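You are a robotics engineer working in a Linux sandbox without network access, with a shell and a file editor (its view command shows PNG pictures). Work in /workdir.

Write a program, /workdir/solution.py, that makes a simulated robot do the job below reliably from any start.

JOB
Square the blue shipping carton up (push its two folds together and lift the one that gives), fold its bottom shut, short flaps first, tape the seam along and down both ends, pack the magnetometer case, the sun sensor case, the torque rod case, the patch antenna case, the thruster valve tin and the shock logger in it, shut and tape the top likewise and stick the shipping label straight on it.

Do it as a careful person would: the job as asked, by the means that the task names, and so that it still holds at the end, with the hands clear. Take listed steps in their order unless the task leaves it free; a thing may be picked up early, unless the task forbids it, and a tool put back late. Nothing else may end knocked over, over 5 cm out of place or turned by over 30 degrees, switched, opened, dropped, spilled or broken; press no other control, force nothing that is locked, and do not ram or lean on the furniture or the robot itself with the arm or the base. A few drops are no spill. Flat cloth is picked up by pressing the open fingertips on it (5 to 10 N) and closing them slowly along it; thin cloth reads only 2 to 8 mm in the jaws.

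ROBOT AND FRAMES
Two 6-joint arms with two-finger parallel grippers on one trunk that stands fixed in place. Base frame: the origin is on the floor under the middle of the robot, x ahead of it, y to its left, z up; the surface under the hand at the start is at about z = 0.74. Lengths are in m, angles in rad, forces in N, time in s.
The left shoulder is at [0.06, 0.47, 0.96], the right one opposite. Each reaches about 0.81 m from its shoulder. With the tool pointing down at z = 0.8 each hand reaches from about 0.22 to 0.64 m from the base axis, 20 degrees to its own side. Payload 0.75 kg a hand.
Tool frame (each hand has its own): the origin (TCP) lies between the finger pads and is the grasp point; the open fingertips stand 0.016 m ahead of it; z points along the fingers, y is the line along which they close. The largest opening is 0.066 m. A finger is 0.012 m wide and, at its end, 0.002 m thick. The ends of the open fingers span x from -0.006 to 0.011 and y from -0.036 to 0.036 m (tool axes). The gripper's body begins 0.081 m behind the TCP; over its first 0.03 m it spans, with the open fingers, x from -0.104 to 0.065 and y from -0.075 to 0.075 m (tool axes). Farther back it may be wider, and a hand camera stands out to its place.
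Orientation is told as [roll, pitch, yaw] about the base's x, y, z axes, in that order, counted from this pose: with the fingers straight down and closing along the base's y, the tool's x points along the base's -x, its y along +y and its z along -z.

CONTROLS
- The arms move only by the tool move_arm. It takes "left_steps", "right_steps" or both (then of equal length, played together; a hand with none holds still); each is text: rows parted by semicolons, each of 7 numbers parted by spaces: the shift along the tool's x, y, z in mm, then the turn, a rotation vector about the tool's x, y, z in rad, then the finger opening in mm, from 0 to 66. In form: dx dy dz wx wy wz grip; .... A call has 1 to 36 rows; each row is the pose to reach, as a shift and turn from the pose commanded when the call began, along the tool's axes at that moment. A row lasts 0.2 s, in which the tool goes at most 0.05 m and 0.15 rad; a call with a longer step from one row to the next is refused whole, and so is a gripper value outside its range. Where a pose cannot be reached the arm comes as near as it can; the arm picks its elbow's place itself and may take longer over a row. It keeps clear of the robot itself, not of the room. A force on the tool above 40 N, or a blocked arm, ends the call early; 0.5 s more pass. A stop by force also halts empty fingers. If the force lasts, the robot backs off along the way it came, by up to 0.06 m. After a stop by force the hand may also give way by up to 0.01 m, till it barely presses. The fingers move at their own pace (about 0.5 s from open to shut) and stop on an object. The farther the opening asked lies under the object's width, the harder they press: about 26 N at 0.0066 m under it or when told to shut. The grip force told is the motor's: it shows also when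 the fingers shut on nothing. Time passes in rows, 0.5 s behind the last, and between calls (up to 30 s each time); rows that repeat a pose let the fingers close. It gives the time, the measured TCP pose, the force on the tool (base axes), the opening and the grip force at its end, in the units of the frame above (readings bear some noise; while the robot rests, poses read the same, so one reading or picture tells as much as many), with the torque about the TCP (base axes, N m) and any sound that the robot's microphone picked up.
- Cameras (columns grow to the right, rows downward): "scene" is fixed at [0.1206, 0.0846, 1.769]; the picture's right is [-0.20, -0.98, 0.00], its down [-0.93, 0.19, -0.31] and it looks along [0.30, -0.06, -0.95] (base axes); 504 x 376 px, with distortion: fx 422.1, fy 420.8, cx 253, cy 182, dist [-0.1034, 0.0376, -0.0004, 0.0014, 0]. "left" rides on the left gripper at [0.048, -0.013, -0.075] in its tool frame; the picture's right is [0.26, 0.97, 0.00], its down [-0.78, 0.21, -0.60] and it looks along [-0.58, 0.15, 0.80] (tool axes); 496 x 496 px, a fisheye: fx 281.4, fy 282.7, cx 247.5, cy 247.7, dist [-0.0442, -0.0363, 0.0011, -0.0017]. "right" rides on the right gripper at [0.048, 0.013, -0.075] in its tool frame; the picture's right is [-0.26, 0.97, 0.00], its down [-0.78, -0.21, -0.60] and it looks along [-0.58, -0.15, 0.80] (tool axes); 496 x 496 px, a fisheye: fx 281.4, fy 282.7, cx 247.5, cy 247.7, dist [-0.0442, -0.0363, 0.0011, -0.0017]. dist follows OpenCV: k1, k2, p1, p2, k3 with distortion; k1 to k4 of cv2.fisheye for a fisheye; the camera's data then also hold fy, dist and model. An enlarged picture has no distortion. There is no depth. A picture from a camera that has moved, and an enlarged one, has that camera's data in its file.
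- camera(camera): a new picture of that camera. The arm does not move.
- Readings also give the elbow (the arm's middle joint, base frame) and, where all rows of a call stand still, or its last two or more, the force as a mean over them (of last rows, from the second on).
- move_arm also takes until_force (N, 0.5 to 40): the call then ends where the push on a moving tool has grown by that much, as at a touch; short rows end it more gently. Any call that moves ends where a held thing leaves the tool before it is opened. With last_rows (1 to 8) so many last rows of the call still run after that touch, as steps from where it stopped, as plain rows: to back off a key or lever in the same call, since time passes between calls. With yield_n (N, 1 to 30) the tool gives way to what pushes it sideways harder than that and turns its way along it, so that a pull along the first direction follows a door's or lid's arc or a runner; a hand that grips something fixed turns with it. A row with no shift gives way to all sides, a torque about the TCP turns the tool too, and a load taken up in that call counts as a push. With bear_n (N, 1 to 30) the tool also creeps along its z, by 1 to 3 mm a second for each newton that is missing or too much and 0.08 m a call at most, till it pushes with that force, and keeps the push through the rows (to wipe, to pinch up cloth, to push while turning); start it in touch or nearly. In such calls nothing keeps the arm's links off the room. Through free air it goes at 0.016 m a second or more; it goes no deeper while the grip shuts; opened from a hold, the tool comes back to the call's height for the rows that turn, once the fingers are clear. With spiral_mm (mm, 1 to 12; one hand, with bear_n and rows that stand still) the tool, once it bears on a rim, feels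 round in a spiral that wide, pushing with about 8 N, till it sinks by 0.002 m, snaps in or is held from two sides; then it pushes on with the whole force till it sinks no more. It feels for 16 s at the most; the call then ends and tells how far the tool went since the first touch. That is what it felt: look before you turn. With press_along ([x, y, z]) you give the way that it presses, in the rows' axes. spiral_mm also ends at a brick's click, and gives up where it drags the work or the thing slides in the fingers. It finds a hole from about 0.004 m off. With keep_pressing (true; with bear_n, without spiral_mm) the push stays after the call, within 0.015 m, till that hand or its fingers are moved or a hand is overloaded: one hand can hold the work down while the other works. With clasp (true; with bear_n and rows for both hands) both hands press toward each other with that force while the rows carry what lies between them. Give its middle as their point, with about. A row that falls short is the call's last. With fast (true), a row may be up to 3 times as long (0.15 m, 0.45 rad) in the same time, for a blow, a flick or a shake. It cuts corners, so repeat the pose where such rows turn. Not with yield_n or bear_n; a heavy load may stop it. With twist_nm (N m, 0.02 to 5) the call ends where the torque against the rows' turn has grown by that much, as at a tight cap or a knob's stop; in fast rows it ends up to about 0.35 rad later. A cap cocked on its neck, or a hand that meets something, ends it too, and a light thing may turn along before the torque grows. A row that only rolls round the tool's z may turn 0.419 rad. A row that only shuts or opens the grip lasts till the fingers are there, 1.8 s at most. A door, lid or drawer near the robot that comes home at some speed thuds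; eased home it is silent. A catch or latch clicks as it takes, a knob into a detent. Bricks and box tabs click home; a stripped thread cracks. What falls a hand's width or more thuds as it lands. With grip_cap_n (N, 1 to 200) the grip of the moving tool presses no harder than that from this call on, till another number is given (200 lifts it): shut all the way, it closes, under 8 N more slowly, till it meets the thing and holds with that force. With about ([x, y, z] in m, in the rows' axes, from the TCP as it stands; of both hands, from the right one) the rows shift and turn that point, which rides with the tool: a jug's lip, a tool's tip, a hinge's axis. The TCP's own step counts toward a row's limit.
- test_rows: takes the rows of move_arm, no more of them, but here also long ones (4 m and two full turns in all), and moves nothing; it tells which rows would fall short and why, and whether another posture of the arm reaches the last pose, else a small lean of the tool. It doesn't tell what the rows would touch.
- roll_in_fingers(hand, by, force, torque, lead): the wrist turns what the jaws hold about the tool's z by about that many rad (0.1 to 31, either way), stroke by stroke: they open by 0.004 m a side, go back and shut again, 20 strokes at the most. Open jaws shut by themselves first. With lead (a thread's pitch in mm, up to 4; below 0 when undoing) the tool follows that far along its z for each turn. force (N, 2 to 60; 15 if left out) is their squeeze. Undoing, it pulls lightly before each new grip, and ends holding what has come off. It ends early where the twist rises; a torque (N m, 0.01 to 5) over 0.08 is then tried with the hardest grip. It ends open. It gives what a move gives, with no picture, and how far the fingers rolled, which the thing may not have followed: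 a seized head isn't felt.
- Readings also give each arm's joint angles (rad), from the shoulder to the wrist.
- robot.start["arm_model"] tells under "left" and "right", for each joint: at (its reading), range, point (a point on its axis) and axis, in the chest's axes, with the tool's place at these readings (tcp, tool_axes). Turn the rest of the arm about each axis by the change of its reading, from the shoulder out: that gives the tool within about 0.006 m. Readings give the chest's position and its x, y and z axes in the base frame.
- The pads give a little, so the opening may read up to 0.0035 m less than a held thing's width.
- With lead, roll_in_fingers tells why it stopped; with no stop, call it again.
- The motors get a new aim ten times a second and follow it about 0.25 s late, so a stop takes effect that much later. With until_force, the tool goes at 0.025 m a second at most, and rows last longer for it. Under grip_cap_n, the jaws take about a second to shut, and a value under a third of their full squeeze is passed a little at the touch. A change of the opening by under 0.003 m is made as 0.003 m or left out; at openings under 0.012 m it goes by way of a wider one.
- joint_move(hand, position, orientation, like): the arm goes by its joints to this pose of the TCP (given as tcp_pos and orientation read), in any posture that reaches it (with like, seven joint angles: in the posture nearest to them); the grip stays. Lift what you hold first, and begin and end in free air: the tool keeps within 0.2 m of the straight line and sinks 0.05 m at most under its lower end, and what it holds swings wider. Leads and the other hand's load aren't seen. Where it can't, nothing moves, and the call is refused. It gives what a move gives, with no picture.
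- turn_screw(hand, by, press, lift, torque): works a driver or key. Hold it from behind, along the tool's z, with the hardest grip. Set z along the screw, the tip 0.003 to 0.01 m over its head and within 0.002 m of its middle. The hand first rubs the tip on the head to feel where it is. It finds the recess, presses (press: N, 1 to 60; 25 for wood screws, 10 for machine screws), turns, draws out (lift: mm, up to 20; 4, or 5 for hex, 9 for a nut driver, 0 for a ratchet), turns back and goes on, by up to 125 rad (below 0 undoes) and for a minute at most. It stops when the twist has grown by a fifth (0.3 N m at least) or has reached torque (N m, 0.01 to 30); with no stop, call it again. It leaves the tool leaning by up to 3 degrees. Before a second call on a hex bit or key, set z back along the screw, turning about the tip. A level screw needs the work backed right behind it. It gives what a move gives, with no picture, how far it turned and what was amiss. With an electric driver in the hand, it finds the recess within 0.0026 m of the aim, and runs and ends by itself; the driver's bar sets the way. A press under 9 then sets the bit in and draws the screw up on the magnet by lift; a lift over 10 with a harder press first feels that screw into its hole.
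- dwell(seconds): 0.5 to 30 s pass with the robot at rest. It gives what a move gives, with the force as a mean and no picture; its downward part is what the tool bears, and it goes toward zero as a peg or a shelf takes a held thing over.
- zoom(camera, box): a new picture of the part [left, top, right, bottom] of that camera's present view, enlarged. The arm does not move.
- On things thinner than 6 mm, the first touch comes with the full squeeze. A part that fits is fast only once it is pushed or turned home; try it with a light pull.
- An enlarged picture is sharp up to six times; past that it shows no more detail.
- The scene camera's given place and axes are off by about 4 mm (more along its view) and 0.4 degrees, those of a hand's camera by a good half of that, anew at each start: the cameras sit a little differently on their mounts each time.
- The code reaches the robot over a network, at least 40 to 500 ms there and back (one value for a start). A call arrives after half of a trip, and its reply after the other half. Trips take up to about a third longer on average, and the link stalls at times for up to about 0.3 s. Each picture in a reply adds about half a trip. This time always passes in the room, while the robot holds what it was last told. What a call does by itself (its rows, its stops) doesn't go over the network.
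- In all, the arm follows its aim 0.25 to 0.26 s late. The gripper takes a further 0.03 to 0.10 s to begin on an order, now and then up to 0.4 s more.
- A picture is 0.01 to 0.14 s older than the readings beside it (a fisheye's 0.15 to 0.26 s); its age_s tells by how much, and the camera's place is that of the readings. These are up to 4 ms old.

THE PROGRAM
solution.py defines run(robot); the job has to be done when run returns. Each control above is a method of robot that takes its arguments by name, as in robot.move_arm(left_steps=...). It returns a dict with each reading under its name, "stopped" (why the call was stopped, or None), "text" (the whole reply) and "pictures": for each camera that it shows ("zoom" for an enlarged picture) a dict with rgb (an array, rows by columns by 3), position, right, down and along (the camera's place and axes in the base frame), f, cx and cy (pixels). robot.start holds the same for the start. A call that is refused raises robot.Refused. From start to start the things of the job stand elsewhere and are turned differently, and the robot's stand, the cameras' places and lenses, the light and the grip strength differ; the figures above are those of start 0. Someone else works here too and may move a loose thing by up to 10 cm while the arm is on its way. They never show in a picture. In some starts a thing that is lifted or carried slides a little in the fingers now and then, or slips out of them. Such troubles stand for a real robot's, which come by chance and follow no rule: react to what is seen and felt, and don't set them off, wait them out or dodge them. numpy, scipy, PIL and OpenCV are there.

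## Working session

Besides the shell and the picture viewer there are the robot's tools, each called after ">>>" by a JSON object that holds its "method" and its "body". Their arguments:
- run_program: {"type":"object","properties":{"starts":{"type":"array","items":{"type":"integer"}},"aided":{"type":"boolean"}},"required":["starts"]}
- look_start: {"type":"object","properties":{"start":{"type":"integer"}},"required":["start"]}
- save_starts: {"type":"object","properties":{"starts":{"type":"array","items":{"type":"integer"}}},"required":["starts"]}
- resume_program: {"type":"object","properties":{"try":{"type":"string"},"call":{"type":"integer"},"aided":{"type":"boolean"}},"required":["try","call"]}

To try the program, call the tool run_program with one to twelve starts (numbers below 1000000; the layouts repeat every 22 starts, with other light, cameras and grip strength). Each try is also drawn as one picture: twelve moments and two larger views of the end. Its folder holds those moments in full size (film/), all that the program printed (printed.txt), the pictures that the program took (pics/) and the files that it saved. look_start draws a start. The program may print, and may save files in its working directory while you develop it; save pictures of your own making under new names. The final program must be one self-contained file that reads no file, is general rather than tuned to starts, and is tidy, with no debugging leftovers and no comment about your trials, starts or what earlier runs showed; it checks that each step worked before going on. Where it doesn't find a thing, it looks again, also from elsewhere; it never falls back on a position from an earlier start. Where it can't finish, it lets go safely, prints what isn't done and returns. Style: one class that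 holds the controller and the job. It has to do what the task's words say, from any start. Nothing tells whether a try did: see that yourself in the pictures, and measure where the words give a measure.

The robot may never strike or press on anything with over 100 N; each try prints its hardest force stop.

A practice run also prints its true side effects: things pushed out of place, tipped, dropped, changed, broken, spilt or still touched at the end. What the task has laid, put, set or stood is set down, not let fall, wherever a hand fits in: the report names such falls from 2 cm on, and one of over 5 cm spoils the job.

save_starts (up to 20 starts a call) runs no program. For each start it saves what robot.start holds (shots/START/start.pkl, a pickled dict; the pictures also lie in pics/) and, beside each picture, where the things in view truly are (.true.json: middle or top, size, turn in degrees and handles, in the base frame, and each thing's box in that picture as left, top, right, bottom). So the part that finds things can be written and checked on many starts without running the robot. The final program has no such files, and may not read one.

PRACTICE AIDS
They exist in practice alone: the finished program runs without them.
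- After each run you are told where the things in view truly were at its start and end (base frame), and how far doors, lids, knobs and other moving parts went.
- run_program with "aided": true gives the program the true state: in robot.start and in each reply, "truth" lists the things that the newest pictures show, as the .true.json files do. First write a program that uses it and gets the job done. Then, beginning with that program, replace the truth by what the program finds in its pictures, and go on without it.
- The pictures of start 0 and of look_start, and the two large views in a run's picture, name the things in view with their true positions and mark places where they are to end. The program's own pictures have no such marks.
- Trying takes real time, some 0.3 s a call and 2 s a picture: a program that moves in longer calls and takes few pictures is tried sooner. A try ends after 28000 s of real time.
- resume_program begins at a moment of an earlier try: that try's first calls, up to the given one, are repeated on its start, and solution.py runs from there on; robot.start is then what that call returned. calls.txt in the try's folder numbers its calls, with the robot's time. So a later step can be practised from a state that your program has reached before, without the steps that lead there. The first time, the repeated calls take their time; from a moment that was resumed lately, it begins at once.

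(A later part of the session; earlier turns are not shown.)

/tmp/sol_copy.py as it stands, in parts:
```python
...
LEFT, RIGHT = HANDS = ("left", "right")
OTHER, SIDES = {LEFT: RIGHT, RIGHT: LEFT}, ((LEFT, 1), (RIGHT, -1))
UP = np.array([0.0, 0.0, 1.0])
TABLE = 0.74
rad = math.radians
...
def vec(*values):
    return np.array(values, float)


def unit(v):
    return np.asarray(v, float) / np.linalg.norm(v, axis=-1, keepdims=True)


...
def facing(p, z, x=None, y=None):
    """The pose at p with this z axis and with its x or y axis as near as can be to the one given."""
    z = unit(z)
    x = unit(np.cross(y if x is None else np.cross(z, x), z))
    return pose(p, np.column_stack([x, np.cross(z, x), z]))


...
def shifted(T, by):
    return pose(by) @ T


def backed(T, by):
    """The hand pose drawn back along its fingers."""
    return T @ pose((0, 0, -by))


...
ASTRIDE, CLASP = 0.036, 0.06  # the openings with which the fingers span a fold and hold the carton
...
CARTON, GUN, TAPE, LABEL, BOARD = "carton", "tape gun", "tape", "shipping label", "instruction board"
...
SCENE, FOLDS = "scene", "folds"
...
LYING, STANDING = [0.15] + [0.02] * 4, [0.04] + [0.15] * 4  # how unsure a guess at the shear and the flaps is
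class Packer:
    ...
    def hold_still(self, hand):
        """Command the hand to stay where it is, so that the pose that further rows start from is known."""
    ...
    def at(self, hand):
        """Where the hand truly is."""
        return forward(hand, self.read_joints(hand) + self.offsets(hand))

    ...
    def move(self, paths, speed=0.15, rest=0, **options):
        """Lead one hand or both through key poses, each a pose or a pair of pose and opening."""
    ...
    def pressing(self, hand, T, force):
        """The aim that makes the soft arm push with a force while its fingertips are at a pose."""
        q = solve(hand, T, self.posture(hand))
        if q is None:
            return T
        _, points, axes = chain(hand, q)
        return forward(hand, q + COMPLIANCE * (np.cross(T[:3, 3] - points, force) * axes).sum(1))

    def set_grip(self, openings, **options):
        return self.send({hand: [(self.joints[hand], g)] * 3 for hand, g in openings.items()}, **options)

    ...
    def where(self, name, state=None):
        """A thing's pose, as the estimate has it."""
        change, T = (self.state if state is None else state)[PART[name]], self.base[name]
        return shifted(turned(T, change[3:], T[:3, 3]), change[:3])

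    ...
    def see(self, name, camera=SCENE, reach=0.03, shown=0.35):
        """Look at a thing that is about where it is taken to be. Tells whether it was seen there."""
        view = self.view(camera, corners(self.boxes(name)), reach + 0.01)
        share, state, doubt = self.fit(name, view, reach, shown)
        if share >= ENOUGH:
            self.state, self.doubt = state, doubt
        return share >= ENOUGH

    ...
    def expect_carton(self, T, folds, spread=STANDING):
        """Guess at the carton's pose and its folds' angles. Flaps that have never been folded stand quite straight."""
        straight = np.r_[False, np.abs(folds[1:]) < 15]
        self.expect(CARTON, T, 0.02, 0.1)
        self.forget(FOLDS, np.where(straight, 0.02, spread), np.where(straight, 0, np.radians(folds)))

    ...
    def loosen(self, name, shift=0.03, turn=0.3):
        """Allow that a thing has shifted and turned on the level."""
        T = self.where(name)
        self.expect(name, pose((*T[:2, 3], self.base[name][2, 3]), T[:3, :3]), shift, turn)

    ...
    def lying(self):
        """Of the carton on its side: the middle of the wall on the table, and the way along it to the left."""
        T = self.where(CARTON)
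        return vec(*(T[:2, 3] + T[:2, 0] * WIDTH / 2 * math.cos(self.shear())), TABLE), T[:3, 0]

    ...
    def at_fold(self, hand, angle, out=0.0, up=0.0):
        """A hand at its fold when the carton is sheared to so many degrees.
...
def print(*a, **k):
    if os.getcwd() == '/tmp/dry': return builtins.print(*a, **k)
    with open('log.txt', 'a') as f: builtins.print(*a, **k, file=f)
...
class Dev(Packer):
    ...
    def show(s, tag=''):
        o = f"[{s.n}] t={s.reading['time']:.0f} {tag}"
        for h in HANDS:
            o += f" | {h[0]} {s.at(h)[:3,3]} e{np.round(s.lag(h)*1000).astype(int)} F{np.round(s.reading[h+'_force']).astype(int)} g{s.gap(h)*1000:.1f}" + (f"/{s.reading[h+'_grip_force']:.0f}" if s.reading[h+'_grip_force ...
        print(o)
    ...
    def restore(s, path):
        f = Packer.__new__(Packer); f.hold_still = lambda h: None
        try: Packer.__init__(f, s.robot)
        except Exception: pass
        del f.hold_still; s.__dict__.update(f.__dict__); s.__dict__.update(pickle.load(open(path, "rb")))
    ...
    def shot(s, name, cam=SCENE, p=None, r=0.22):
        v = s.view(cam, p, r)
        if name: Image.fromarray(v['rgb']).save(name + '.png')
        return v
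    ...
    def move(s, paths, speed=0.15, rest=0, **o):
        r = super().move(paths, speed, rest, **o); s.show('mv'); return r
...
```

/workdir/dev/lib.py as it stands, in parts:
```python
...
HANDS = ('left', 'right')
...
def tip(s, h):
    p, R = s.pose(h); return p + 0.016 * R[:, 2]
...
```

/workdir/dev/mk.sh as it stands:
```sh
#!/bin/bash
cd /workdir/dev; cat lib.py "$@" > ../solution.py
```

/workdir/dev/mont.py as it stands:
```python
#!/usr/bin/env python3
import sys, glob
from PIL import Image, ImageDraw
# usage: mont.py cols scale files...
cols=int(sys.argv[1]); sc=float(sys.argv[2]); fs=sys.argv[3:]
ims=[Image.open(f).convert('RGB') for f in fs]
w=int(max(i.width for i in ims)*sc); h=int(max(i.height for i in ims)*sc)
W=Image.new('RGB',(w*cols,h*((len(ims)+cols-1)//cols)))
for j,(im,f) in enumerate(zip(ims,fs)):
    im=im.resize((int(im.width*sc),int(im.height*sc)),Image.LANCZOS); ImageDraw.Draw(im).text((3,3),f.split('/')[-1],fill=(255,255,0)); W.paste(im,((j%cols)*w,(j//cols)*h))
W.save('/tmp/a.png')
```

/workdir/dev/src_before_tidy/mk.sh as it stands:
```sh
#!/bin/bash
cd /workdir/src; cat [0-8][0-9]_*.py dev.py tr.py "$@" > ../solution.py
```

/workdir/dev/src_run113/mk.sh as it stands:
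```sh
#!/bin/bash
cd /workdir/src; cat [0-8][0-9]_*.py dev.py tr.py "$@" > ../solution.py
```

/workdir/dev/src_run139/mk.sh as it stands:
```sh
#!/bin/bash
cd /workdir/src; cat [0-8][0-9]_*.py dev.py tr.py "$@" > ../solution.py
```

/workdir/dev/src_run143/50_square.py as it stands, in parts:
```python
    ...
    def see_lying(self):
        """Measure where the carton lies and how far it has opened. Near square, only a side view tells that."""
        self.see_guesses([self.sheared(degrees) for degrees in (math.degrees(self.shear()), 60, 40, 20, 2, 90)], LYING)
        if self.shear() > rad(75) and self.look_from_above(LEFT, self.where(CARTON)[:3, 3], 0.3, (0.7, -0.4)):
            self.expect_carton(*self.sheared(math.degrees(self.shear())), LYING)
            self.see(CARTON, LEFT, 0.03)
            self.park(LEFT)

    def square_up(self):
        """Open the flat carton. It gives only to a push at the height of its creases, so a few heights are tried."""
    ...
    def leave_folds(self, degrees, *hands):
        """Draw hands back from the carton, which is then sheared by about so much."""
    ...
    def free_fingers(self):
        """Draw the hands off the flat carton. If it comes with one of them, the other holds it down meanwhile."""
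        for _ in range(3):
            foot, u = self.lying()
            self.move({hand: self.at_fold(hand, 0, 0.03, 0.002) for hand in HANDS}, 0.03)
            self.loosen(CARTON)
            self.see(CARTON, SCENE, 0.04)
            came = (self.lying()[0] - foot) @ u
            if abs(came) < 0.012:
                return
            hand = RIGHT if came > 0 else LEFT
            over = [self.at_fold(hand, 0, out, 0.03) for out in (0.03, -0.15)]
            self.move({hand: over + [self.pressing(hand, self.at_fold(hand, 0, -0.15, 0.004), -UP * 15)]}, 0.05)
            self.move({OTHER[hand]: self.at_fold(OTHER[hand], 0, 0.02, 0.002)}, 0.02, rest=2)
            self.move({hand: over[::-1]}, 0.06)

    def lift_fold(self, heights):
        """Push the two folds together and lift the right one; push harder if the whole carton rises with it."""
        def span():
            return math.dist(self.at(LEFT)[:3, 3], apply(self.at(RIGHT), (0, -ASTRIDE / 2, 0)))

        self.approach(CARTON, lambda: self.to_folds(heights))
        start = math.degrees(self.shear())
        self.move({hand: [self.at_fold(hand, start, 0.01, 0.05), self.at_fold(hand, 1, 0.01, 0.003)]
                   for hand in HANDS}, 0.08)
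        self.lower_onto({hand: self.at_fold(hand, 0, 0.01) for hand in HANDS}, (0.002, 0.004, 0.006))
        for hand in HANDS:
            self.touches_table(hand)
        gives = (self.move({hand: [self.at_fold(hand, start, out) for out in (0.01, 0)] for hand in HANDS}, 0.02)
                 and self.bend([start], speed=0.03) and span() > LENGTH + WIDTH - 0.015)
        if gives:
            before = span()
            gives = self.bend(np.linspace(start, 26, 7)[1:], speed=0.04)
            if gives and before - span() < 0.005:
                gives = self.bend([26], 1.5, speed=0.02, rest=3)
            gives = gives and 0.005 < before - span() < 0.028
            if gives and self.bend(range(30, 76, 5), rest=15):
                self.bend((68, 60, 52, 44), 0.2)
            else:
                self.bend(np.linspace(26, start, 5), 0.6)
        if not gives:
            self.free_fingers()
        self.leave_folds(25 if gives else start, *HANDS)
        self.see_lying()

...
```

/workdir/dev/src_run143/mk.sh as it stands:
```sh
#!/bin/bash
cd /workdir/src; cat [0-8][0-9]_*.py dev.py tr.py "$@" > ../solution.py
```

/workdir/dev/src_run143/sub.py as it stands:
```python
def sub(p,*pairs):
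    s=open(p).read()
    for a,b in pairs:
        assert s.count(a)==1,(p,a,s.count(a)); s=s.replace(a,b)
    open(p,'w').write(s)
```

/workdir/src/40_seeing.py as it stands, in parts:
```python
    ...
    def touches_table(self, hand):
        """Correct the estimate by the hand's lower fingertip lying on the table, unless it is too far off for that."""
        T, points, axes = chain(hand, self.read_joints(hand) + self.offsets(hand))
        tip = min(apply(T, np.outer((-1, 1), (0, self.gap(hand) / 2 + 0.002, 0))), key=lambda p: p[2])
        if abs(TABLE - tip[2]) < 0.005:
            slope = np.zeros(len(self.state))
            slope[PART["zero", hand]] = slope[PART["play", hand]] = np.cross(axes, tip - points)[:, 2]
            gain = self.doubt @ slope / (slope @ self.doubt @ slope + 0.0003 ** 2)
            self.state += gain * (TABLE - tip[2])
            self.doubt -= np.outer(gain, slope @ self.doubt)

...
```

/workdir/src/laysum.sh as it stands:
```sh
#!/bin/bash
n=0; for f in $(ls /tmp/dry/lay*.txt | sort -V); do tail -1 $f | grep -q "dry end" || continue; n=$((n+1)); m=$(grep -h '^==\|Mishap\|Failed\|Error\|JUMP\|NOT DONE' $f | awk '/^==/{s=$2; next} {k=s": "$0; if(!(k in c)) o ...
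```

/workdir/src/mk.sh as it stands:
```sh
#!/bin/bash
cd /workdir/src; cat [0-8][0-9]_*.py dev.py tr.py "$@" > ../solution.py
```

```bash
cd /workdir/src; grep -n "def pointing" -A8 0*.py; grep -n "^COMPLIANCE" -B1 -A2 0*.py; cat > /tmp/e1.py <<'E'
def run(robot):
    s = Dev(robot, True); s.restore('/workdir/runs/147_start205/s2.pkl')
    s.stance = {h: (0.035, 28, -45, 0, 0, 0) for h in HANDS}; s.grip = {LEFT: 0, RIGHT: ASTRIDE}
    for h in HANDS: s.hold_still(h)
    s.expect_carton(facing((0.411, 0.035, s.base[CARTON][2, 3]), -unit(vec(math.sin(rad(122.3)), -math.cos(rad(122.3)), 0)), x=vec(math.cos(rad(122.3)), math.sin(rad(122.3)), 0)), (2, 0, 0, 0, 0), LYING)
    s.see(CARTON, SCENE, 0.02); s.show()
    s.shot('a_left', LEFT, s.at(LEFT)[:3, 3], 0.03)
    hand = RIGHT
    over = [s.at_fold(hand, 0, out, 0.03) for out in (0.03, -0.27)]
    s.move({hand: over + [s.pressing(hand, s.at_fold(hand, 0, -0.27, 0.004), -UP * 10)]}, 0.05)
    T = s.at(LEFT)
    for by in (0.01, 0.02, 0.03, 0.045):
        s.move({LEFT: backed(T, by)}, 0.02, rest=2)
    s.shot('b_left', LEFT, s.at(LEFT)[:3, 3], 0.05)
    s.move({hand: over[::-1]}, 0.06)
    s.shot('c', SCENE, s.where(CARTON)[:3, 3], 0.3)
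    s.loosen(CARTON); s.see(CARTON, SCENE, 0.04)
    builtins.print(open('log.txt').read())
E
./mk.sh /tmp/e1.py
```

```text
00_head.py:117:def pointing(p, toward, tilt, **axis):
00_head.py-118-    """A hand at p whose fingers point down, but tilted by so many degrees toward a level direction."""
00_head.py-119-    return facing(p, toward * math.sin(rad(tilt)) - UP * math.cos(rad(tilt)), **axis)
00_head.py-120-
00_head.py-121-
00_head.py-122-def apart(A, B):
00_head.py-123-    """Distance and angle between two poses."""
00_head.py-124-    return np.linalg.norm(B[:3, 3] - A[:3, 3]), np.linalg.norm(rotvec(A[:3, :3].T @ B[:3, :3]))
00_head.py-125-
00_head.py-138-OPEN = 0.066
00_head.py:139:COMPLIANCE = vec(0.0062, 0.005, 0.0045, 0.011, 0.008, 0.05)  # how far each joint gives, in rad a N m
00_head.py-140-NO_LOAD = (0, (0, 0, 0))  # a mass, and its place in the hand
00_head.py-141-
```

>>> {"method": "resume_program", "body": {"try": "147_start205", "call": 65}}

```text
start 205: the program ran to its end; ended at 150 s after 16 calls; force stops 0; side effects: ship carton left is still touched; picture: runs/148_start205/film.png
truly, at the start (base frame, m): blue shipping carton middle [0.379, 0.074, 0.742], turned -55.0 degrees; magnetometer case middle [0.307, 0.267, 0.754], turned -166.0 degrees; blue shipping carton inside top [0.342, 0.048, 0.828], turned -55.0 degrees; sun sensor case middle [0.552, 0.356, 0.753], turned 92.0 degrees; torque rod case middle [0.553, 0.222, 0.754], turned 79.0 degrees; patch antenna case middle [0.644, 0.179, 0.751], turned -129.0 degrees; thruster valve tin middle [0.355, 0.476, 0.756], turned 112.0 degrees; shock logger middle [0.287, 0.362, 0.75], turned 60.0 degrees; shipping label middle [0.67, -0.312, 0.815], turned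 -101.0 degrees; blue shipping carton left top flap middle [0.433, 0.154, 0.749], turned to 0.0 degrees (shut 90.0, open 0.0); blue shipping carton left bottom flap middle [0.285, 0.051, 0.749], turned to 0.0 degrees (shut 90.0, open 0.0); blue shipping carton front bottom flap middle [0.301, 0.02, 0.742], turned to 0.0 degrees (shut 90.0, open 0.0); blue shipping carton front top flap middle [0.456, 0.127, 0.742], turned to 0.0 degrees (shut 90.0, open 0.0); blue shipping carton back bottom flap middle [0.398, -0.119, 0.752], turned to 0.0 degrees (shut 90.0, open 0.0); blue shipping carton left wall middle [0.359, 0.103, 0.749], turned to 2.0 degrees (shut 90.0, open 0.0); blue shipping carton back wall middle [0.475, -0.066, 0.752], turned to 178.0 degrees (shut 90.0, open 0.0)
truly, at the end (base frame, m): blue shipping carton middle [0.356, 0.125, 0.768], turned -60.0 degrees; magnetometer case middle [0.306, 0.27, 0.754], turned -162.0 degrees; blue shipping carton inside top [0.322, 0.094, 0.854], turned -60.0 degrees; sun sensor case middle [0.552, 0.356, 0.753], turned 92.0 degrees; torque rod case middle [0.553, 0.222, 0.754], turned 79.0 degrees; patch antenna case middle [0.644, 0.179, 0.751], turned -129.0 degrees; thruster valve tin middle [0.355, 0.476, 0.756], turned 112.0 degrees; shock logger middle [0.287, 0.362, 0.75], turned 60.0 degrees; shipping label middle [0.67, -0.312, 0.815], turned -101.0 degrees; blue shipping carton left wall middle [0.339, 0.154, 0.779], turned to 2.0 degrees (shut 90.0, open 0.0); blue shipping carton left bottom flap middle [0.261, 0.11, 0.779], turned to 0.0 degrees (shut 90.0, open 0.0); blue shipping carton front bottom flap middle [0.274, 0.078, 0.768], turned to 0.1 degrees (shut 90.0, open 0.0); blue shipping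 carton right wall middle [0.457, -0.053, 0.748], turned to 2.0 degrees (shut 90.0, open 0.0); blue shipping carton left top flap middle [0.417, 0.199, 0.778], turned to 0.0 degrees (shut 90.0, open 0.0); blue shipping carton right bottom flap middle [0.379, -0.097, 0.749], turned to 0.8 degrees (shut 90.0, open 0.0); red tape gun middle [0.444, -0.345, 0.769], turned 23.0 degrees
truly, parts that move: blue shipping carton left top flap turns from 90 (shut) to 0 (open) degrees: 0 at the start, 0 to 0 on the way, 0 at the end; blue shipping carton left bottom flap turns from 90 (shut) to 0 (open) degrees: 0 at the start, 0 to 0 on the way, 0 at the end; blue shipping carton front bottom flap turns from 90 (shut) to 0 (open) degrees: 0 at the start, 0 to 0.1 on the way, 0.1 at the end; blue shipping carton front top flap turns from 90 (shut) to 0 (open) degrees: 0 at the start, 0 to 0.2 on the way, 0.2 at the end; blue shipping carton back bottom flap turns from 90 (shut) to 0 (open) degrees: 0 at the start, -0.4 to 0 on the way, -0.4 at the end; blue shipping carton left wall turns from 90 (shut) to 0 (open) degrees: 2 at the start, 2 to 2 on the way, 2 at the end; blue shipping carton back wall turns from 90 (shut) to 0 (open) degrees: 178 at the start, 178 to 178 on the way, 178 at the end; blue shipping carton back top flap turns from 90 (shut) to 0 (open) degrees: 0 at the start, 0 to 0 on the way, 0 at the end
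  [50] fit carton scene 0.99 [0.41  0.035 0.74 ] 122.2 [ 3.  0.  0. -0.  0.] 
[50] t=118  | l [0.27  0.185 0.742] e[0 0 0] F[ 0  0 -2] g0.0/26 | r [ 0.546 -0.191  0.756] e[0 1 0] F[ 1  0 -1] g36.0
[54] t=131 mv | l [0.273 0.187 0.742] e[2 2 0] F[ 0  4 -7] g0.0/28 | r [0.35  0.082 0.765] e[ 6 10 35] F[ -4 -12  25] g35.6
[55] t=133 mv | l [0.272 0.193 0.747] e[-1  1 -4] F[  7  -8 -14] g0.0/28 | r [0.35  0.087 0.767] e[ 5 14 37] F[-3 -3 24] g34.2
[56] t=136 mv | l [0.269 0.199 0.752] e[-5  3 -8] F[  8 -11 -21] g0.0/27 | r [0.346 0.092 0.77 ] e[ 2 20 39] F[-3  2 24] g33.5
[57] t=138 mv | l [0.27  0.203 0.759] e[ -4   2 -10] F[  8 -13 -24] g0.0/27 | r [0.346 0.095 0.774] e[ 2 23 44] F[-1  3 27] g33.1
[58] t=141 mv | l [0.271 0.209 0.771] e[ -5   2 -11] F[  9 -16 -27] g0.0/28 | r [0.345 0.1   0.782] e[ 1 28 52] F[-2  7 30] g32.4
[61] t=149 mv | l [0.274 0.209 0.782] e[-2  2  0] F[ 2 -2 -4] g0.0/27 | r [ 0.511 -0.168  0.784] e[0 1 2] F[-6 -3  1] g36.0
  [63] fit carton scene 0.84 [0.406 0.057 0.74 ] 119.4 [ 3.  0.  0. -1.  0.]
```

```bash
cd /workdir/runs/148_start205; python3 /workdir/dev/mont.py 3 1 a_left.png b_left.png c.png
```

```text
(no output)
```

View /tmp/a.png

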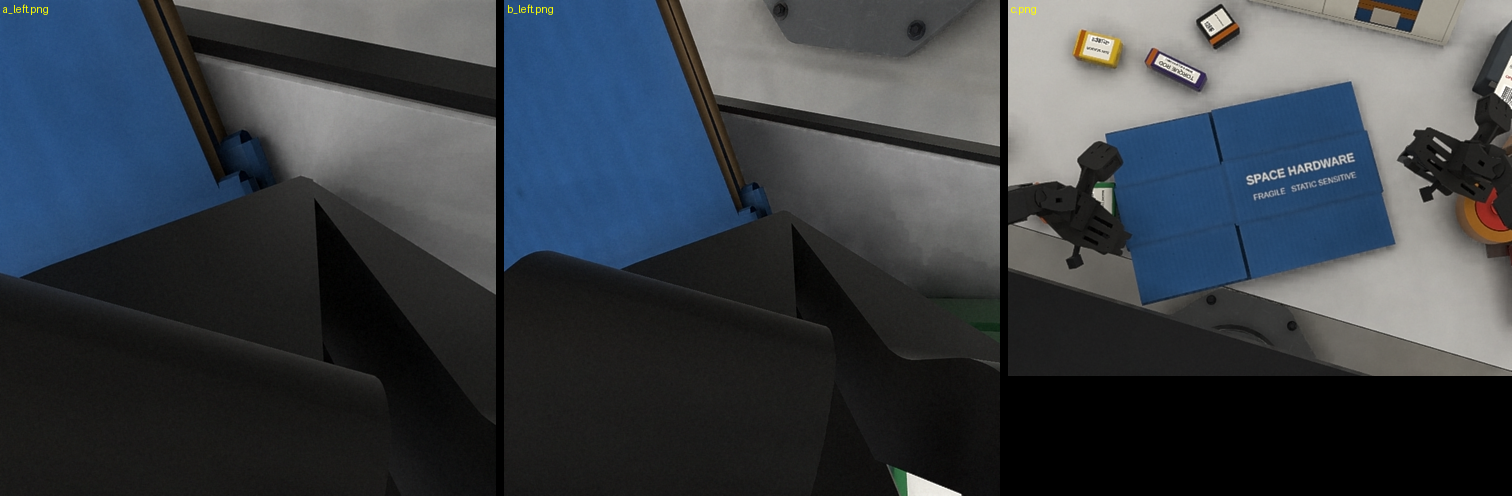

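```bash
cd /workdir/src; cat > /tmp/e1.py <<'E'
def run(robot):
    s = Dev(robot, True); s.restore('/workdir/runs/147_start205/s2.pkl')
    s.stance = {h: (0.035, 28, -45, 0, 0, 0) for h in HANDS}; s.grip = {LEFT: 0, RIGHT: ASTRIDE}
    for h in HANDS: s.hold_still(h)
    s.expect_carton(facing((0.411, 0.035, s.base[CARTON][2, 3]), -unit(vec(math.sin(rad(122.3)), -math.cos(rad(122.3)), 0)), x=vec(math.cos(rad(122.3)), math.sin(rad(122.3)), 0)), (2, 0, 0, 0, 0), LYING)
    s.see(CARTON, SCENE, 0.02); s.show()
    s.set_grip({LEFT: 0.012}); s.show()
    s.shot('a_left', LEFT, s.at(LEFT)[:3, 3], 0.03)
    s.move({LEFT: s.at_fold(LEFT, 0, 0.03, 0.004)}, 0.03)
    s.shot('b_left', LEFT, s.at(LEFT)[:3, 3], 0.05)
    s.shot('c', SCENE, s.where(CARTON)[:3, 3], 0.3)
    s.loosen(CARTON); s.see(CARTON, SCENE, 0.04)
    builtins.print(open('log.txt').read())
E
./mk.sh /tmp/e1.py
```

```text
(no output)
```

>>> {"method": "resume_program", "body": {"try": "147_start205", "call": 65}}

```text
start 205: the program ran to its end; ended at 126 s after 11 calls; force stops 0; side effects: ship carton left is still touched; picture: runs/149_start205/film.png
truly, at the start (base frame, m): blue shipping carton middle [0.379, 0.074, 0.742], turned -55.0 degrees; magnetometer case middle [0.307, 0.267, 0.754], turned -166.0 degrees; blue shipping carton inside top [0.342, 0.048, 0.828], turned -55.0 degrees; sun sensor case middle [0.552, 0.356, 0.753], turned 92.0 degrees; torque rod case middle [0.553, 0.222, 0.754], turned 79.0 degrees; patch antenna case middle [0.644, 0.179, 0.751], turned -129.0 degrees; thruster valve tin middle [0.355, 0.476, 0.756], turned 112.0 degrees; shock logger middle [0.287, 0.362, 0.75], turned 60.0 degrees; shipping label middle [0.67, -0.312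, 0.815], turned -101.0 degrees; blue shipping carton left top flap middle [0.433, 0.154, 0.749], turned to 0.0 degrees (shut 90.0, open 0.0); blue shipping carton left bottom flap middle [0.285, 0.051, 0.749], turned to 0.0 degrees (shut 90.0, open 0.0); blue shipping carton front bottom flap middle [0.301, 0.02, 0.742], turned to 0.0 degrees (shut 90.0, open 0.0); blue shipping carton front top flap middle [0.456, 0.127, 0.742], turned to 0.0 degrees (shut 90.0, open 0.0); blue shipping carton back bottom flap middle [0.398, -0.119, 0.752], turned to 0.0 degrees (shut 90.0, open 0.0); blue shipping carton left wall middle [0.359, 0.103, 0.749], turned to 2.0 degrees (shut 90.0, open 0.0); blue shipping carton back wall middle [0.475, -0.066, 0.752], turned to 178.0 degrees (shut 90.0, open 0.0)
truly, at the end (base frame, m): blue shipping carton middle [0.334, 0.129, 0.746], turned -60.0 degrees; magnetometer case middle [0.299, 0.277, 0.754], turned -155.0 degrees; blue shipping carton inside top [0.297, 0.103, 0.833], turned -60.0 degrees; sun sensor case middle [0.552, 0.356, 0.753], turned 92.0 degrees; torque rod case middle [0.553, 0.222, 0.754], turned 79.0 degrees; patch antenna case middle [0.644, 0.179, 0.751], turned -129.0 degrees; thruster valve tin middle [0.355, 0.476, 0.756], turned 112.0 degrees; shock logger middle [0.287, 0.362, 0.75], turned 60.0 degrees; shipping label middle [0.67, -0.312, 0.815], turned -101.0 degrees; blue shipping carton left wall middle [0.317, 0.159, 0.754], turned to 2.0 degrees (shut 90.0, open 0.0); blue shipping carton left bottom flap middle [0.239, 0.113, 0.754], turned to 0.0 degrees (shut 90.0, open 0.0); blue shipping carton front bottom flap middle [0.254, 0.081, 0.746], turned to 0.0 degrees (shut 90.0, open 0.0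); red tape gun middle [0.444, -0.345, 0.769], turned 23.0 degrees; blue shipping carton left top flap middle [0.394, 0.204, 0.754], turned to 0.0 degrees (shut 90.0, open 0.0); blue shipping carton front top flap middle [0.415, 0.176, 0.746], turned to 0.2 degrees (shut 90.0, open 0.0); blue shipping carton right wall middle [0.439, -0.048, 0.742], turned to 2.0 degrees (shut 90.0, open 0.0)
truly, parts that move: blue shipping carton left top flap turns from 90 (shut) to 0 (open) degrees: 0 at the start, 0 to 0 on the way, 0 at the end; blue shipping carton left bottom flap turns from 90 (shut) to 0 (open) degrees: 0 at the start, 0 to 0 on the way, 0 at the end; blue shipping carton front bottom flap turns from 90 (shut) to 0 (open) degrees: 0 at the start, 0 to 0 on the way, 0 at the end; blue shipping carton front top flap turns from 90 (shut) to 0 (open) degrees: 0 at the start, 0 to 0.2 on the way, 0.2 at the end; blue shipping carton back bottom flap turns from 90 (shut) to 0 (open) degrees: 0 at the start, 0 to 0 on the way, 0 at the end; blue shipping carton left wall turns from 90 (shut) to 0 (open) degrees: 2 at the start, 2 to 2 on the way, 2 at the end; blue shipping carton back wall turns from 90 (shut) to 0 (open) degrees: 178 at the start, 178 to 178 on the way, 178 at the end; blue shipping carton right wall turns from 90 (shut) to 0 (open) degrees: 2 at the start, 2 to 2 on the way, 2 at the end
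  [50] fit carton scene 0.99 [0.41  0.035 0.74 ] 122.2 [ 3.  0.  0. -0.  0.] 
[50] t=118  | l [0.27  0.185 0.742] e[0 0 0] F[ 0  0 -2] g0.0/26 | r [ 0.546 -0.191  0.756] e[0 1 0] F[ 1  0 -1] g36.0
[51] t=120  | l [0.271 0.185 0.742] e[0 0 0] F[-1  0  0] g11.9 | r [ 0.546 -0.191  0.756] e[0 1 1] F[ 2  1 -1] g36.0
[54] t=124 mv | l [0.253 0.218 0.747] e[ 0 -1  1] F[ 3 -3 -4] g12.2 | r [ 0.546 -0.191  0.756] e[0 0 1] F[2 1 0] g36.0
  [58] fit carton scene 0.96 [0.386 0.059 0.74 ] 120.1 [ 2.  0.  0. -0.  0.]
```

```bash
cd /workdir/runs/149_start205; python3 /workdir/dev/mont.py 3 1 a_left.png b_left.png c.png
```

```text
(no output)
```

View /tmp/a.png

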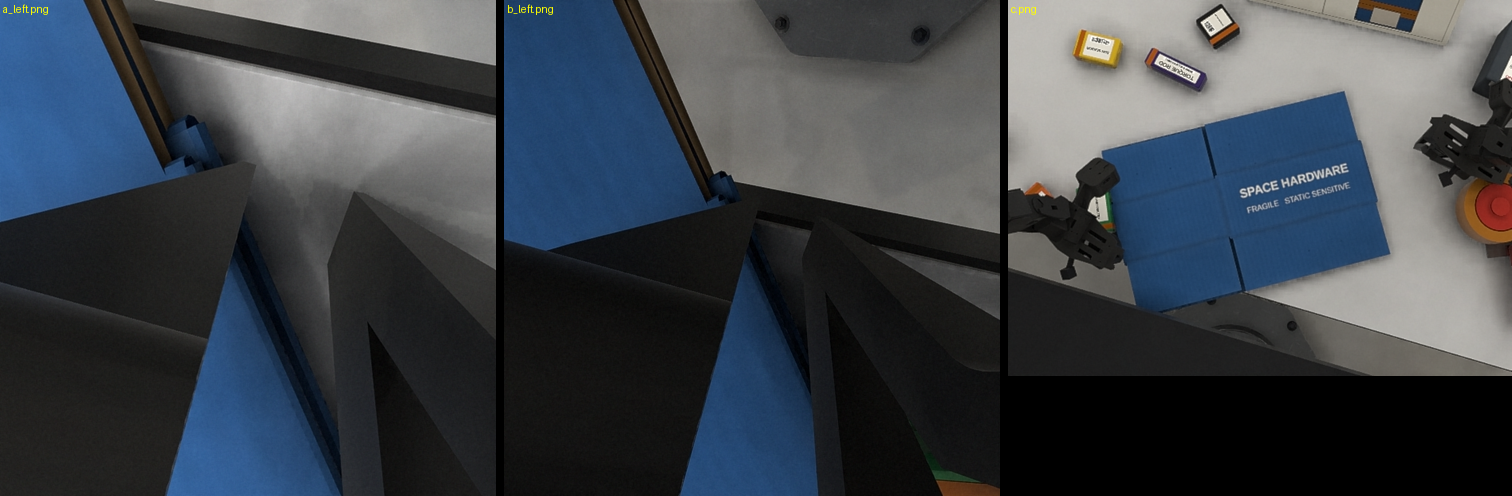

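```bash
cd /workdir/src; cat > /tmp/e1.py <<'E'
def run(robot):
    s = Dev(robot, True); s.restore('/workdir/runs/147_start205/s2.pkl')
    s.stance = {h: (0.035, 28, -45, 0, 0, 0) for h in HANDS}; s.grip = {LEFT: 0, RIGHT: ASTRIDE}
    for h in HANDS: s.hold_still(h)
    s.expect_carton(facing((0.411, 0.035, s.base[CARTON][2, 3]), -unit(vec(math.sin(rad(122.3)), -math.cos(rad(122.3)), 0)), x=vec(math.cos(rad(122.3)), math.sin(rad(122.3)), 0)), (2, 0, 0, 0, 0), LYING)
    s.see(CARTON, SCENE, 0.02); s.show()
    hand = RIGHT
    over = [s.at_fold(hand, 0, out, 0.03) for out in (0.03, -0.27)]
    s.move({hand: over + [s.pressing(hand, s.at_fold(hand, 0, -0.27, 0.004), -UP * 12)]}, 0.05)
    T = s.at(LEFT); u = s.lying()[1]; v = np.cross(UP, u)
    for by in (0.01, 0.02, 0.03, 0.04):
        s.move({LEFT: shifted(T, v * by + u * 0.003)}, 0.02, rest=2)
    s.shot('a_left', LEFT, s.at(LEFT)[:3, 3], 0.05)
    s.move({LEFT: shifted(s.at(LEFT), u * 0.02)}, 0.02, rest=2)
    s.shot('b_left', LEFT, s.at(LEFT)[:3, 3], 0.05)
    s.move({hand: over[::-1]}, 0.06)
    s.shot('c', SCENE, s.where(CARTON)[:3, 3], 0.3)
    s.loosen(CARTON); s.see(CARTON, SCENE, 0.04)
    builtins.print(open('log.txt').read())
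E
./mk.sh /tmp/e1.py
```

```text
(no output)
```

>>> {"method": "resume_program", "body": {"try": "147_start205", "call": 65}}

```text
start 205: the program ran to its end; ended at 150 s after 17 calls; force stops 0; side effects: none; picture: runs/150_start205/film.png
truly, at the start (base frame, m): blue shipping carton middle [0.379, 0.074, 0.742], turned -55.0 degrees; magnetometer case middle [0.307, 0.267, 0.754], turned -166.0 degrees; blue shipping carton inside top [0.342, 0.048, 0.828], turned -55.0 degrees; sun sensor case middle [0.552, 0.356, 0.753], turned 92.0 degrees; torque rod case middle [0.553, 0.222, 0.754], turned 79.0 degrees; patch antenna case middle [0.644, 0.179, 0.751], turned -129.0 degrees; thruster valve tin middle [0.355, 0.476, 0.756], turned 112.0 degrees; shock logger middle [0.287, 0.362, 0.75], turned 60.0 degrees; shipping label middle [0.67, -0.312, 0.815], turned -101.0 degrees; blue shipping carton left top flap middle [0.433, 0.154, 0.749], turned to 0.0 degrees (shut 90.0, open 0.0); blue shipping carton left bottom flap middle [0.285, 0.051, 0.749], turned to 0.0 degrees (shut 90.0, open 0.0); blue shipping carton front bottom flap middle [0.301, 0.02, 0.742], turned to 0.0 degrees (shut 90.0, open 0.0); blue shipping carton front top flap middle [0.456, 0.127, 0.742], turned to 0.0 degrees (shut 90.0, open 0.0); blue shipping carton back bottom flap middle [0.398, -0.119, 0.752], turned to 0.0 degrees (shut 90.0, open 0.0); blue shipping carton left wall middle [0.359, 0.103, 0.749], turned to 2.0 degrees (shut 90.0, open 0.0); blue shipping carton back wall middle [0.475, -0.066, 0.752], turned to 178.0 degrees (shut 90.0, open 0.0)
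truly, at the end (base frame, m): blue shipping carton middle [0.347, 0.108, 0.742], turned -49.0 degrees; magnetometer case middle [0.3, 0.272, 0.754], turned -161.0 degrees; blue shipping carton inside top [0.314, 0.079, 0.828], turned -49.0 degrees; sun sensor case middle [0.552, 0.356, 0.753], turned 92.0 degrees; torque rod case middle [0.553, 0.222, 0.754], turned 79.0 degrees; patch antenna case middle [0.644, 0.179, 0.751], turned -129.0 degrees; thruster valve tin middle [0.355, 0.476, 0.756], turned 112.0 degrees; shock logger middle [0.287, 0.362, 0.75], turned 60.0 degrees; shipping label middle [0.67, -0.312, 0.815], turned -101.0 degrees; blue shipping carton left wall middle [0.324, 0.135, 0.749], turned to 2.0 degrees (shut 90.0, open 0.0); blue shipping carton left bottom flap middle [0.257, 0.076, 0.749], turned to 0.0 degrees (shut 90.0, open 0.0); blue shipping carton right bottom flap middle [0.414, -0.105, 0.745], turned to 0.0 degrees (shut 90.0, open 0.0); blue shipping carton front bottom flap middle [0.277, 0.047, 0.742], turned to 0.1 degrees (shut 90.0, open 0.0); blue shipping carton back bottom flap middle [0.388, -0.081, 0.752], turned to 0.0 degrees (shut 90.0, open 0.0); red tape gun middle [0.444, -0.345, 0.769], turned 23.0 degrees; blue shipping carton left top flap middle [0.392, 0.194, 0.749], turned to 0.0 degrees (shut 90.0, open 0.0)
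truly, parts that move: blue shipping carton left top flap turns from 90 (shut) to 0 (open) degrees: 0 at the start, 0 to 0 on the way, 0 at the end; blue shipping carton left bottom flap turns from 90 (shut) to 0 (open) degrees: 0 at the start, 0 to 0 on the way, 0 at the end; blue shipping carton front bottom flap turns from 90 (shut) to 0 (open) degrees: 0 at the start, 0 to 0.1 on the way, 0.1 at the end; blue shipping carton front top flap turns from 90 (shut) to 0 (open) degrees: 0 at the start, 0 to 0.2 on the way, 0.2 at the end; blue shipping carton back bottom flap turns from 90 (shut) to 0 (open) degrees: 0 at the start, 0 to 0 on the way, 0 at the end; blue shipping carton left wall turns from 90 (shut) to 0 (open) degrees: 2 at the start, 2 to 2 on the way, 2 at the end; blue shipping carton back wall turns from 90 (shut) to 0 (open) degrees: 178 at the start, 178 to 178 on the way, 178 at the end; blue shipping carton right wall turns from 90 (shut) to 0 (open) degrees: 2 at the start, 2 to 2 on the way, 2 at the end
  [50] fit carton scene 0.99 [0.41  0.035 0.74 ] 122.2 [ 3.  0.  0. -0.  0.] 
[50] t=118  | l [0.27  0.185 0.742] e[0 0 0] F[ 0  0 -2] g0.0/26 | r [ 0.546 -0.191  0.756] e[0 1 0] F[ 1  0 -1] g36.0
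[52] t=129 mv | l [0.273 0.187 0.742] e[2 2 0] F[ 2  4 -7] g0.0/26 | r [0.35  0.082 0.765] e[ 7 12 40] F[ -7 -14  28] g35.6
[53] t=131 mv | l [0.27  0.187 0.742] e[7 3 0] F[ 9 -1 -6] g0.0/27 | r [0.349 0.083 0.765] e[ 6 13 39] F[ -7 -12  27] g35.3
[54] t=133 mv | l [0.264 0.185 0.742] e[9 6 0] F[11  5 -4] g0.0/28 | r [0.347 0.084 0.765] e[ 4 14 40] F[ -8 -14  29] g35.6
[55] t=134 mv | l [0.254 0.18  0.742] e[9 6 0] F[10  5 -4] g0.0/27 | r [0.346 0.084 0.765] e[ 3 14 40] F[ -8 -12  28] g35.6
[56] t=136 mv | l [0.241 0.171 0.743] e[4 3 1] F[ 8 -1 -3] g0.0/25 | r [0.346 0.085 0.765] e[ 3 15 39] F[ -7 -10  26] g35.3
[59] t=140 mv | l [0.238 0.185 0.748] e[ 9 -3  6] F[10 -9  1] g0.0/25 | r [0.346 0.085 0.765] e[ 3 15 39] F[ -6 -10  27] g35.3
[62] t=149 mv | l [0.238 0.186 0.749] e[ 8 -2  6] F[10 -7  2] g0.0/26 | r [ 0.512 -0.167  0.784] e[0 2 2] F[-7 -2  1] g36.0
  [64] fit carton scene 1.02 [0.412 0.047 0.74 ] 130.9 [ 3.  0.  0. -0.  0.]
```

```bash
cd /workdir/src; grep -n "touches_table\|lower_onto" [0-8]*.py dry*.py; cp -r /workdir/src /workdir/dev/src_run147; PYTHONPATH=. python3 - <<'E'
from sub import sub
sub('50_square.py',
('''        """Draw the hands off the flat carton. If it comes with one of them, the other holds it down meanwhile."""
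''','''        """Draw the hands off the flat carton. A finger caught in its fold slides out while the other hand holds it."""
'''),
('''            hand = RIGHT if came > 0 else LEFT
            over = [self.at_fold(hand, 0, out, 0.03) for out in (0.03, -0.15)]
            self.move({hand: over + [self.pressing(hand, self.at_fold(hand, 0, -0.15, 0.004), -UP * 15)]}, 0.05)
            self.move({OTHER[hand]: self.at_fold(OTHER[hand], 0, 0.02, 0.002)}, 0.02, rest=2)
''','''            caught, hand = HANDS if came > 0 else HANDS[::-1]
            over, along = [self.at_fold(hand, 0, out, 0.03) for out in (0.03, -0.2)], self.stance[caught][0]
            aside = np.cross(UP, u) * (math.copysign(0.075, along) - along)
            self.move({hand: over + [self.pressing(hand, self.at_fold(hand, 0, -0.2, 0.004), -UP * 12)]}, 0.05)
            self.move({caught: [shifted(self.at_fold(caught, 0, out), aside) for out in (0.003, 0.02)]}, 0.02, rest=2)
'''),
('''for hand in HANDS}, (0.002, 0.004, 0.006))''','''for hand in HANDS}, np.arange(0.002, 0.013, 0.002))'''))
sub('40_seeing.py',('abs(TABLE - tip[2]) < 0.005','abs(TABLE - tip[2]) < 0.007'))
E
grep -n "^HANDS\|^LEFT" 0*.py; awk 'length>120' [0-8]*.py; cat > /tmp/e1.py <<'E'
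def run(robot):
    s = Dev(robot, True); s.restore('/workdir/runs/147_start205/s2.pkl')
    s.stance = {h: (0.035, 28, -45, 0, 0, 0) for h in HANDS}; s.grip = {LEFT: 0, RIGHT: ASTRIDE}
    for h in HANDS: s.hold_still(h)
    s.free_fingers(); s.leave_folds(2, *HANDS); s.see_lying(); s.square_up()
    builtins.print(open('log.txt').read()[:7000])
E
./mk.sh /tmp/e1.py; ./laysum.sh
```

```text
40_seeing.py:31:    def touches_table(self, hand):
50_square.py:83:        depths = self.lower_onto({hand: paths[hand][1] for hand in HANDS}, np.arange(0.004, 0.035, 0.003))
50_square.py:90:    def lower_onto(self, poses, depths):
50_square.py:190:        self.lower_onto({hand: self.at_fold(hand, 0, 0.01) for hand in HANDS}, (0.002, 0.004, 0.006))
50_square.py:192:            self.touches_table(hand)
00_head.py:20:LEFT, RIGHT = HANDS = ("left", "right")
lay8 3: JUMP left 0.5625576779762299 x1; 
lay22 10: Mishap: there is no room to take the torque rod case. x4; 10: NOT DONE pack the torque rod case x2; 
40 done
```

>>> {"method": "resume_program", "body": {"try": "147_start205", "call": 63}}

```text
start 205: the program ran to its end; ended at 311 s after 74 calls; force stops 0; side effects: none; picture: runs/151_start205/film.png
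truly, at the start (base frame, m): blue shipping carton middle [0.379, 0.074, 0.742], turned -55.0 degrees; magnetometer case middle [0.307, 0.267, 0.754], turned -166.0 degrees; blue shipping carton inside top [0.342, 0.048, 0.828], turned -55.0 degrees; sun sensor case middle [0.552, 0.356, 0.753], turned 92.0 degrees; torque rod case middle [0.553, 0.222, 0.754], turned 79.0 degrees; patch antenna case middle [0.644, 0.179, 0.751], turned -129.0 degrees; thruster valve tin middle [0.355, 0.476, 0.756], turned 112.0 degrees; shock logger middle [0.287, 0.362, 0.75], turned 60.0 degrees; shipping label middle [0.67, -0.312, 0.815], turned -101.0 degrees; blue shipping carton left top flap middle [0.433, 0.154, 0.749], turned to 0.0 degrees (shut 90.0, open 0.0); blue shipping carton left bottom flap middle [0.285, 0.051, 0.749], turned to 0.0 degrees (shut 90.0, open 0.0); blue shipping carton front bottom flap middle [0.301, 0.02, 0.742], turned to 0.0 degrees (shut 90.0, open 0.0); blue shipping carton front top flap middle [0.456, 0.127, 0.742], turned to 0.0 degrees (shut 90.0, open 0.0); blue shipping carton back bottom flap middle [0.398, -0.119, 0.752], turned to 0.0 degrees (shut 90.0, open 0.0); blue shipping carton left wall middle [0.359, 0.103, 0.749], turned to 2.0 degrees (shut 90.0, open 0.0); blue shipping carton back wall middle [0.475, -0.066, 0.752], turned to 178.0 degrees (shut 90.0, open 0.0)
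truly, at the end (base frame, m): blue shipping carton middle [0.358, -0.06, 0.742], turned -90.0 degrees; magnetometer case middle [0.304, 0.269, 0.754], turned -164.0 degrees; sun sensor case middle [0.552, 0.356, 0.753], turned 92.0 degrees; torque rod case middle [0.553, 0.222, 0.754], turned 79.0 degrees; patch antenna case middle [0.644, 0.179, 0.751], turned -129.0 degrees; thruster valve tin middle [0.355, 0.476, 0.756], turned 112.0 degrees; shock logger middle [0.287, 0.362, 0.75], turned 60.0 degrees; shipping label middle [0.67, -0.312, 0.815], turned -101.0 degrees
truly, parts that move: blue shipping carton left top flap turns from 90 (shut) to 0 (open) degrees: 0 at the start, 0 to 0 on the way, -0 at the end; blue shipping carton left bottom flap turns from 90 (shut) to 0 (open) degrees: 0 at the start, 0 to 0 on the way, 0 at the end; blue shipping carton front bottom flap turns from 90 (shut) to 0 (open) degrees: 0 at the start, 0 to 0.1 on the way, 0.1 at the end; blue shipping carton front top flap turns from 90 (shut) to 0 (open) degrees: 0 at the start, 0 to 0.2 on the way, 0.2 at the end; blue shipping carton back bottom flap turns from 90 (shut) to 0 (open) degrees: 0 at the start, 0 to 0 on the way, 0 at the end; blue shipping carton left wall turns from 90 (shut) to 0 (open) degrees: 2 at the start, 2 to 91.2 on the way, 91.2 at the end; blue shipping carton back wall turns from 90 (shut) to 0 (open) degrees: 178 at the start, 45 to 178 on the way, 88.8 at the end; blue shipping carton back top flap turns from 90 (shut) to 0 (open) degrees: 0 at the start, 0 to 0 on the way, 0 at the end
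-0.232  0.754] e[-1  0  4] F[-9 -9 16] g36.0
[91] t=221 mv | l [0.366 0.179 0.743] e[1 0 0] F[-3  2  3] g0.0/25 | r [ 0.372 -0.222  0.758] e[0 0 0] F[-3 -3  1] g36.0
[92] t=222 mv | l [0.368 0.174 0.745] e[ 5 14 -8] F[-3 20  0] g0.0/25 | r [ 0.373 -0.217  0.76 ] e[  5 -13  -5] F[  1 -18  -4] g38.5/8
[93] t=226 mv | l [0.365 0.175 0.744] e[ 1 11 -7] F[ 0 10  2] g0.0/24 | r [ 0.37  -0.201  0.825] e[ 5 -7 -1] F[ -1 -10  -2] g37.1/4
[94] t=233 mv | l [0.362 0.176 0.753] e[-2  4 -3] F[0 2 0] g0.0/25 | r [ 0.368 -0.093  0.916] e[ 5 -1  6] F[-3 -6  5] g36.0
[95] t=235 mv | l [0.367 0.174 0.748] e[ 2 -2  5] F[-3  3  6] g0.0/25 | r [ 0.369 -0.173  0.87 ] e[-1  0  0] F[1 1 2] g36.0
[96] t=239 mv | l [0.364 0.224 0.827] e[-2  0 -1] F[ 4 -3 -2] g0.0/25 | r [ 0.37  -0.223  0.951] e[0 0 1] F[ 0  0 -3] g36.0
  [99] fit carton scene 0.99 [ 0.369 -0.02   0.779] 91.4 [22.  0. -0. -0.  0.] 
  easiest reach the folds [0, 28, 0, 0.099, 0, 1] {'l': (0.9, [-0.5, 0.4, 2.1, -0.9, 0.6, 0.2])}
  easiest reach the folds [0, 28, 0, 0.099, 0, 1] {'r': (0.99, [0.5, 0.2, 2.1, 0.7, 0.8, -0.0])}
  [103] fit carton left 0.97 [ 0.368 -0.02   0.779] 92.4 [22.  0. -0. -0.  0.] [ 0.6 -0.1  0.6 -1.3 -4.1  1.8]
  [105] fit carton right 1.00 [ 0.368 -0.021  0.779] 91.4 [22.  0.  0.  0.  1.] [-1.1 -0.1 -0.3  4.7 -2.3  1.2]
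[106] t=262 mv | l [0.363 0.192 0.743] e[ 0 -1  1] F[-3  2  2] g0.0/24 | r [ 0.373 -0.214  0.797] e[ 0 -1  0] F[1 0 2] g36.0
[107] t=264 mv | l [0.364 0.178 0.746] e[ 2  4 -1] F[-6  9  5] g0.0/26 | r [ 0.373 -0.198  0.798] e[ 4 -3  0] F[-4 -8  4] g36.7
[108] t=271 mv | l [0.369 0.085 0.754] e[ 6  9 -3] F[ 1 10  5] g0.0/25 | r [ 0.369 -0.151  0.907] e[10  5 22] F[-7 -8 20] g39.6/11
[109] t=275 mv | l [0.367 0.135 0.833] e[ 0  1 -1] F[ 4 -4 -3] g0.0/25 | r [ 0.368 -0.15   0.907] e[ 9  6 22] F[-4 -6 20] g39.6/11
[112] t=288 mv | l [0.15  0.61  1.041] e[-1 -1 -2] F[2 2 2] g0.0/25 | r [ 0.372 -0.041  0.86 ] e[10  7 29] F[-5 -9 20] g37.4/3
[113] t=292 mv | l [0.149 0.61  1.041] e[-1 -2 -2] F[1 2 1] g0.0/25 | r [ 0.364 -0.13   0.9  ] e[1 5 8] F[4 5 4] g37.1
[114] t=294 mv | l [0.149 0.61  1.041] e[-1 -2 -2] F[1 1 0] g0.0/25 | r [ 0.369 -0.158  0.906] e[-1  1  1] F[3 4 1] g36.4
[115] t=296 mv | l [0.149 0.609 1.041] e[-1 -2 -2] F[0 2 1] g0.0/25 | r [ 0.371 -0.208  0.987] e[1 0 1] F[ 0  1 -2] g36.4
  [117] fit carton scene 0.82 [ 0.368 -0.046  0.829] 89.9 [87. -0.  1.  0.  1.] 
  [120] fit carton left 0.98 [ 0.371 -0.053  0.828] 89.6 [91. -0.  1.  0.  0.] [ 0.6 -0.2  0.5 -1.4 -4.1  1.8]
```

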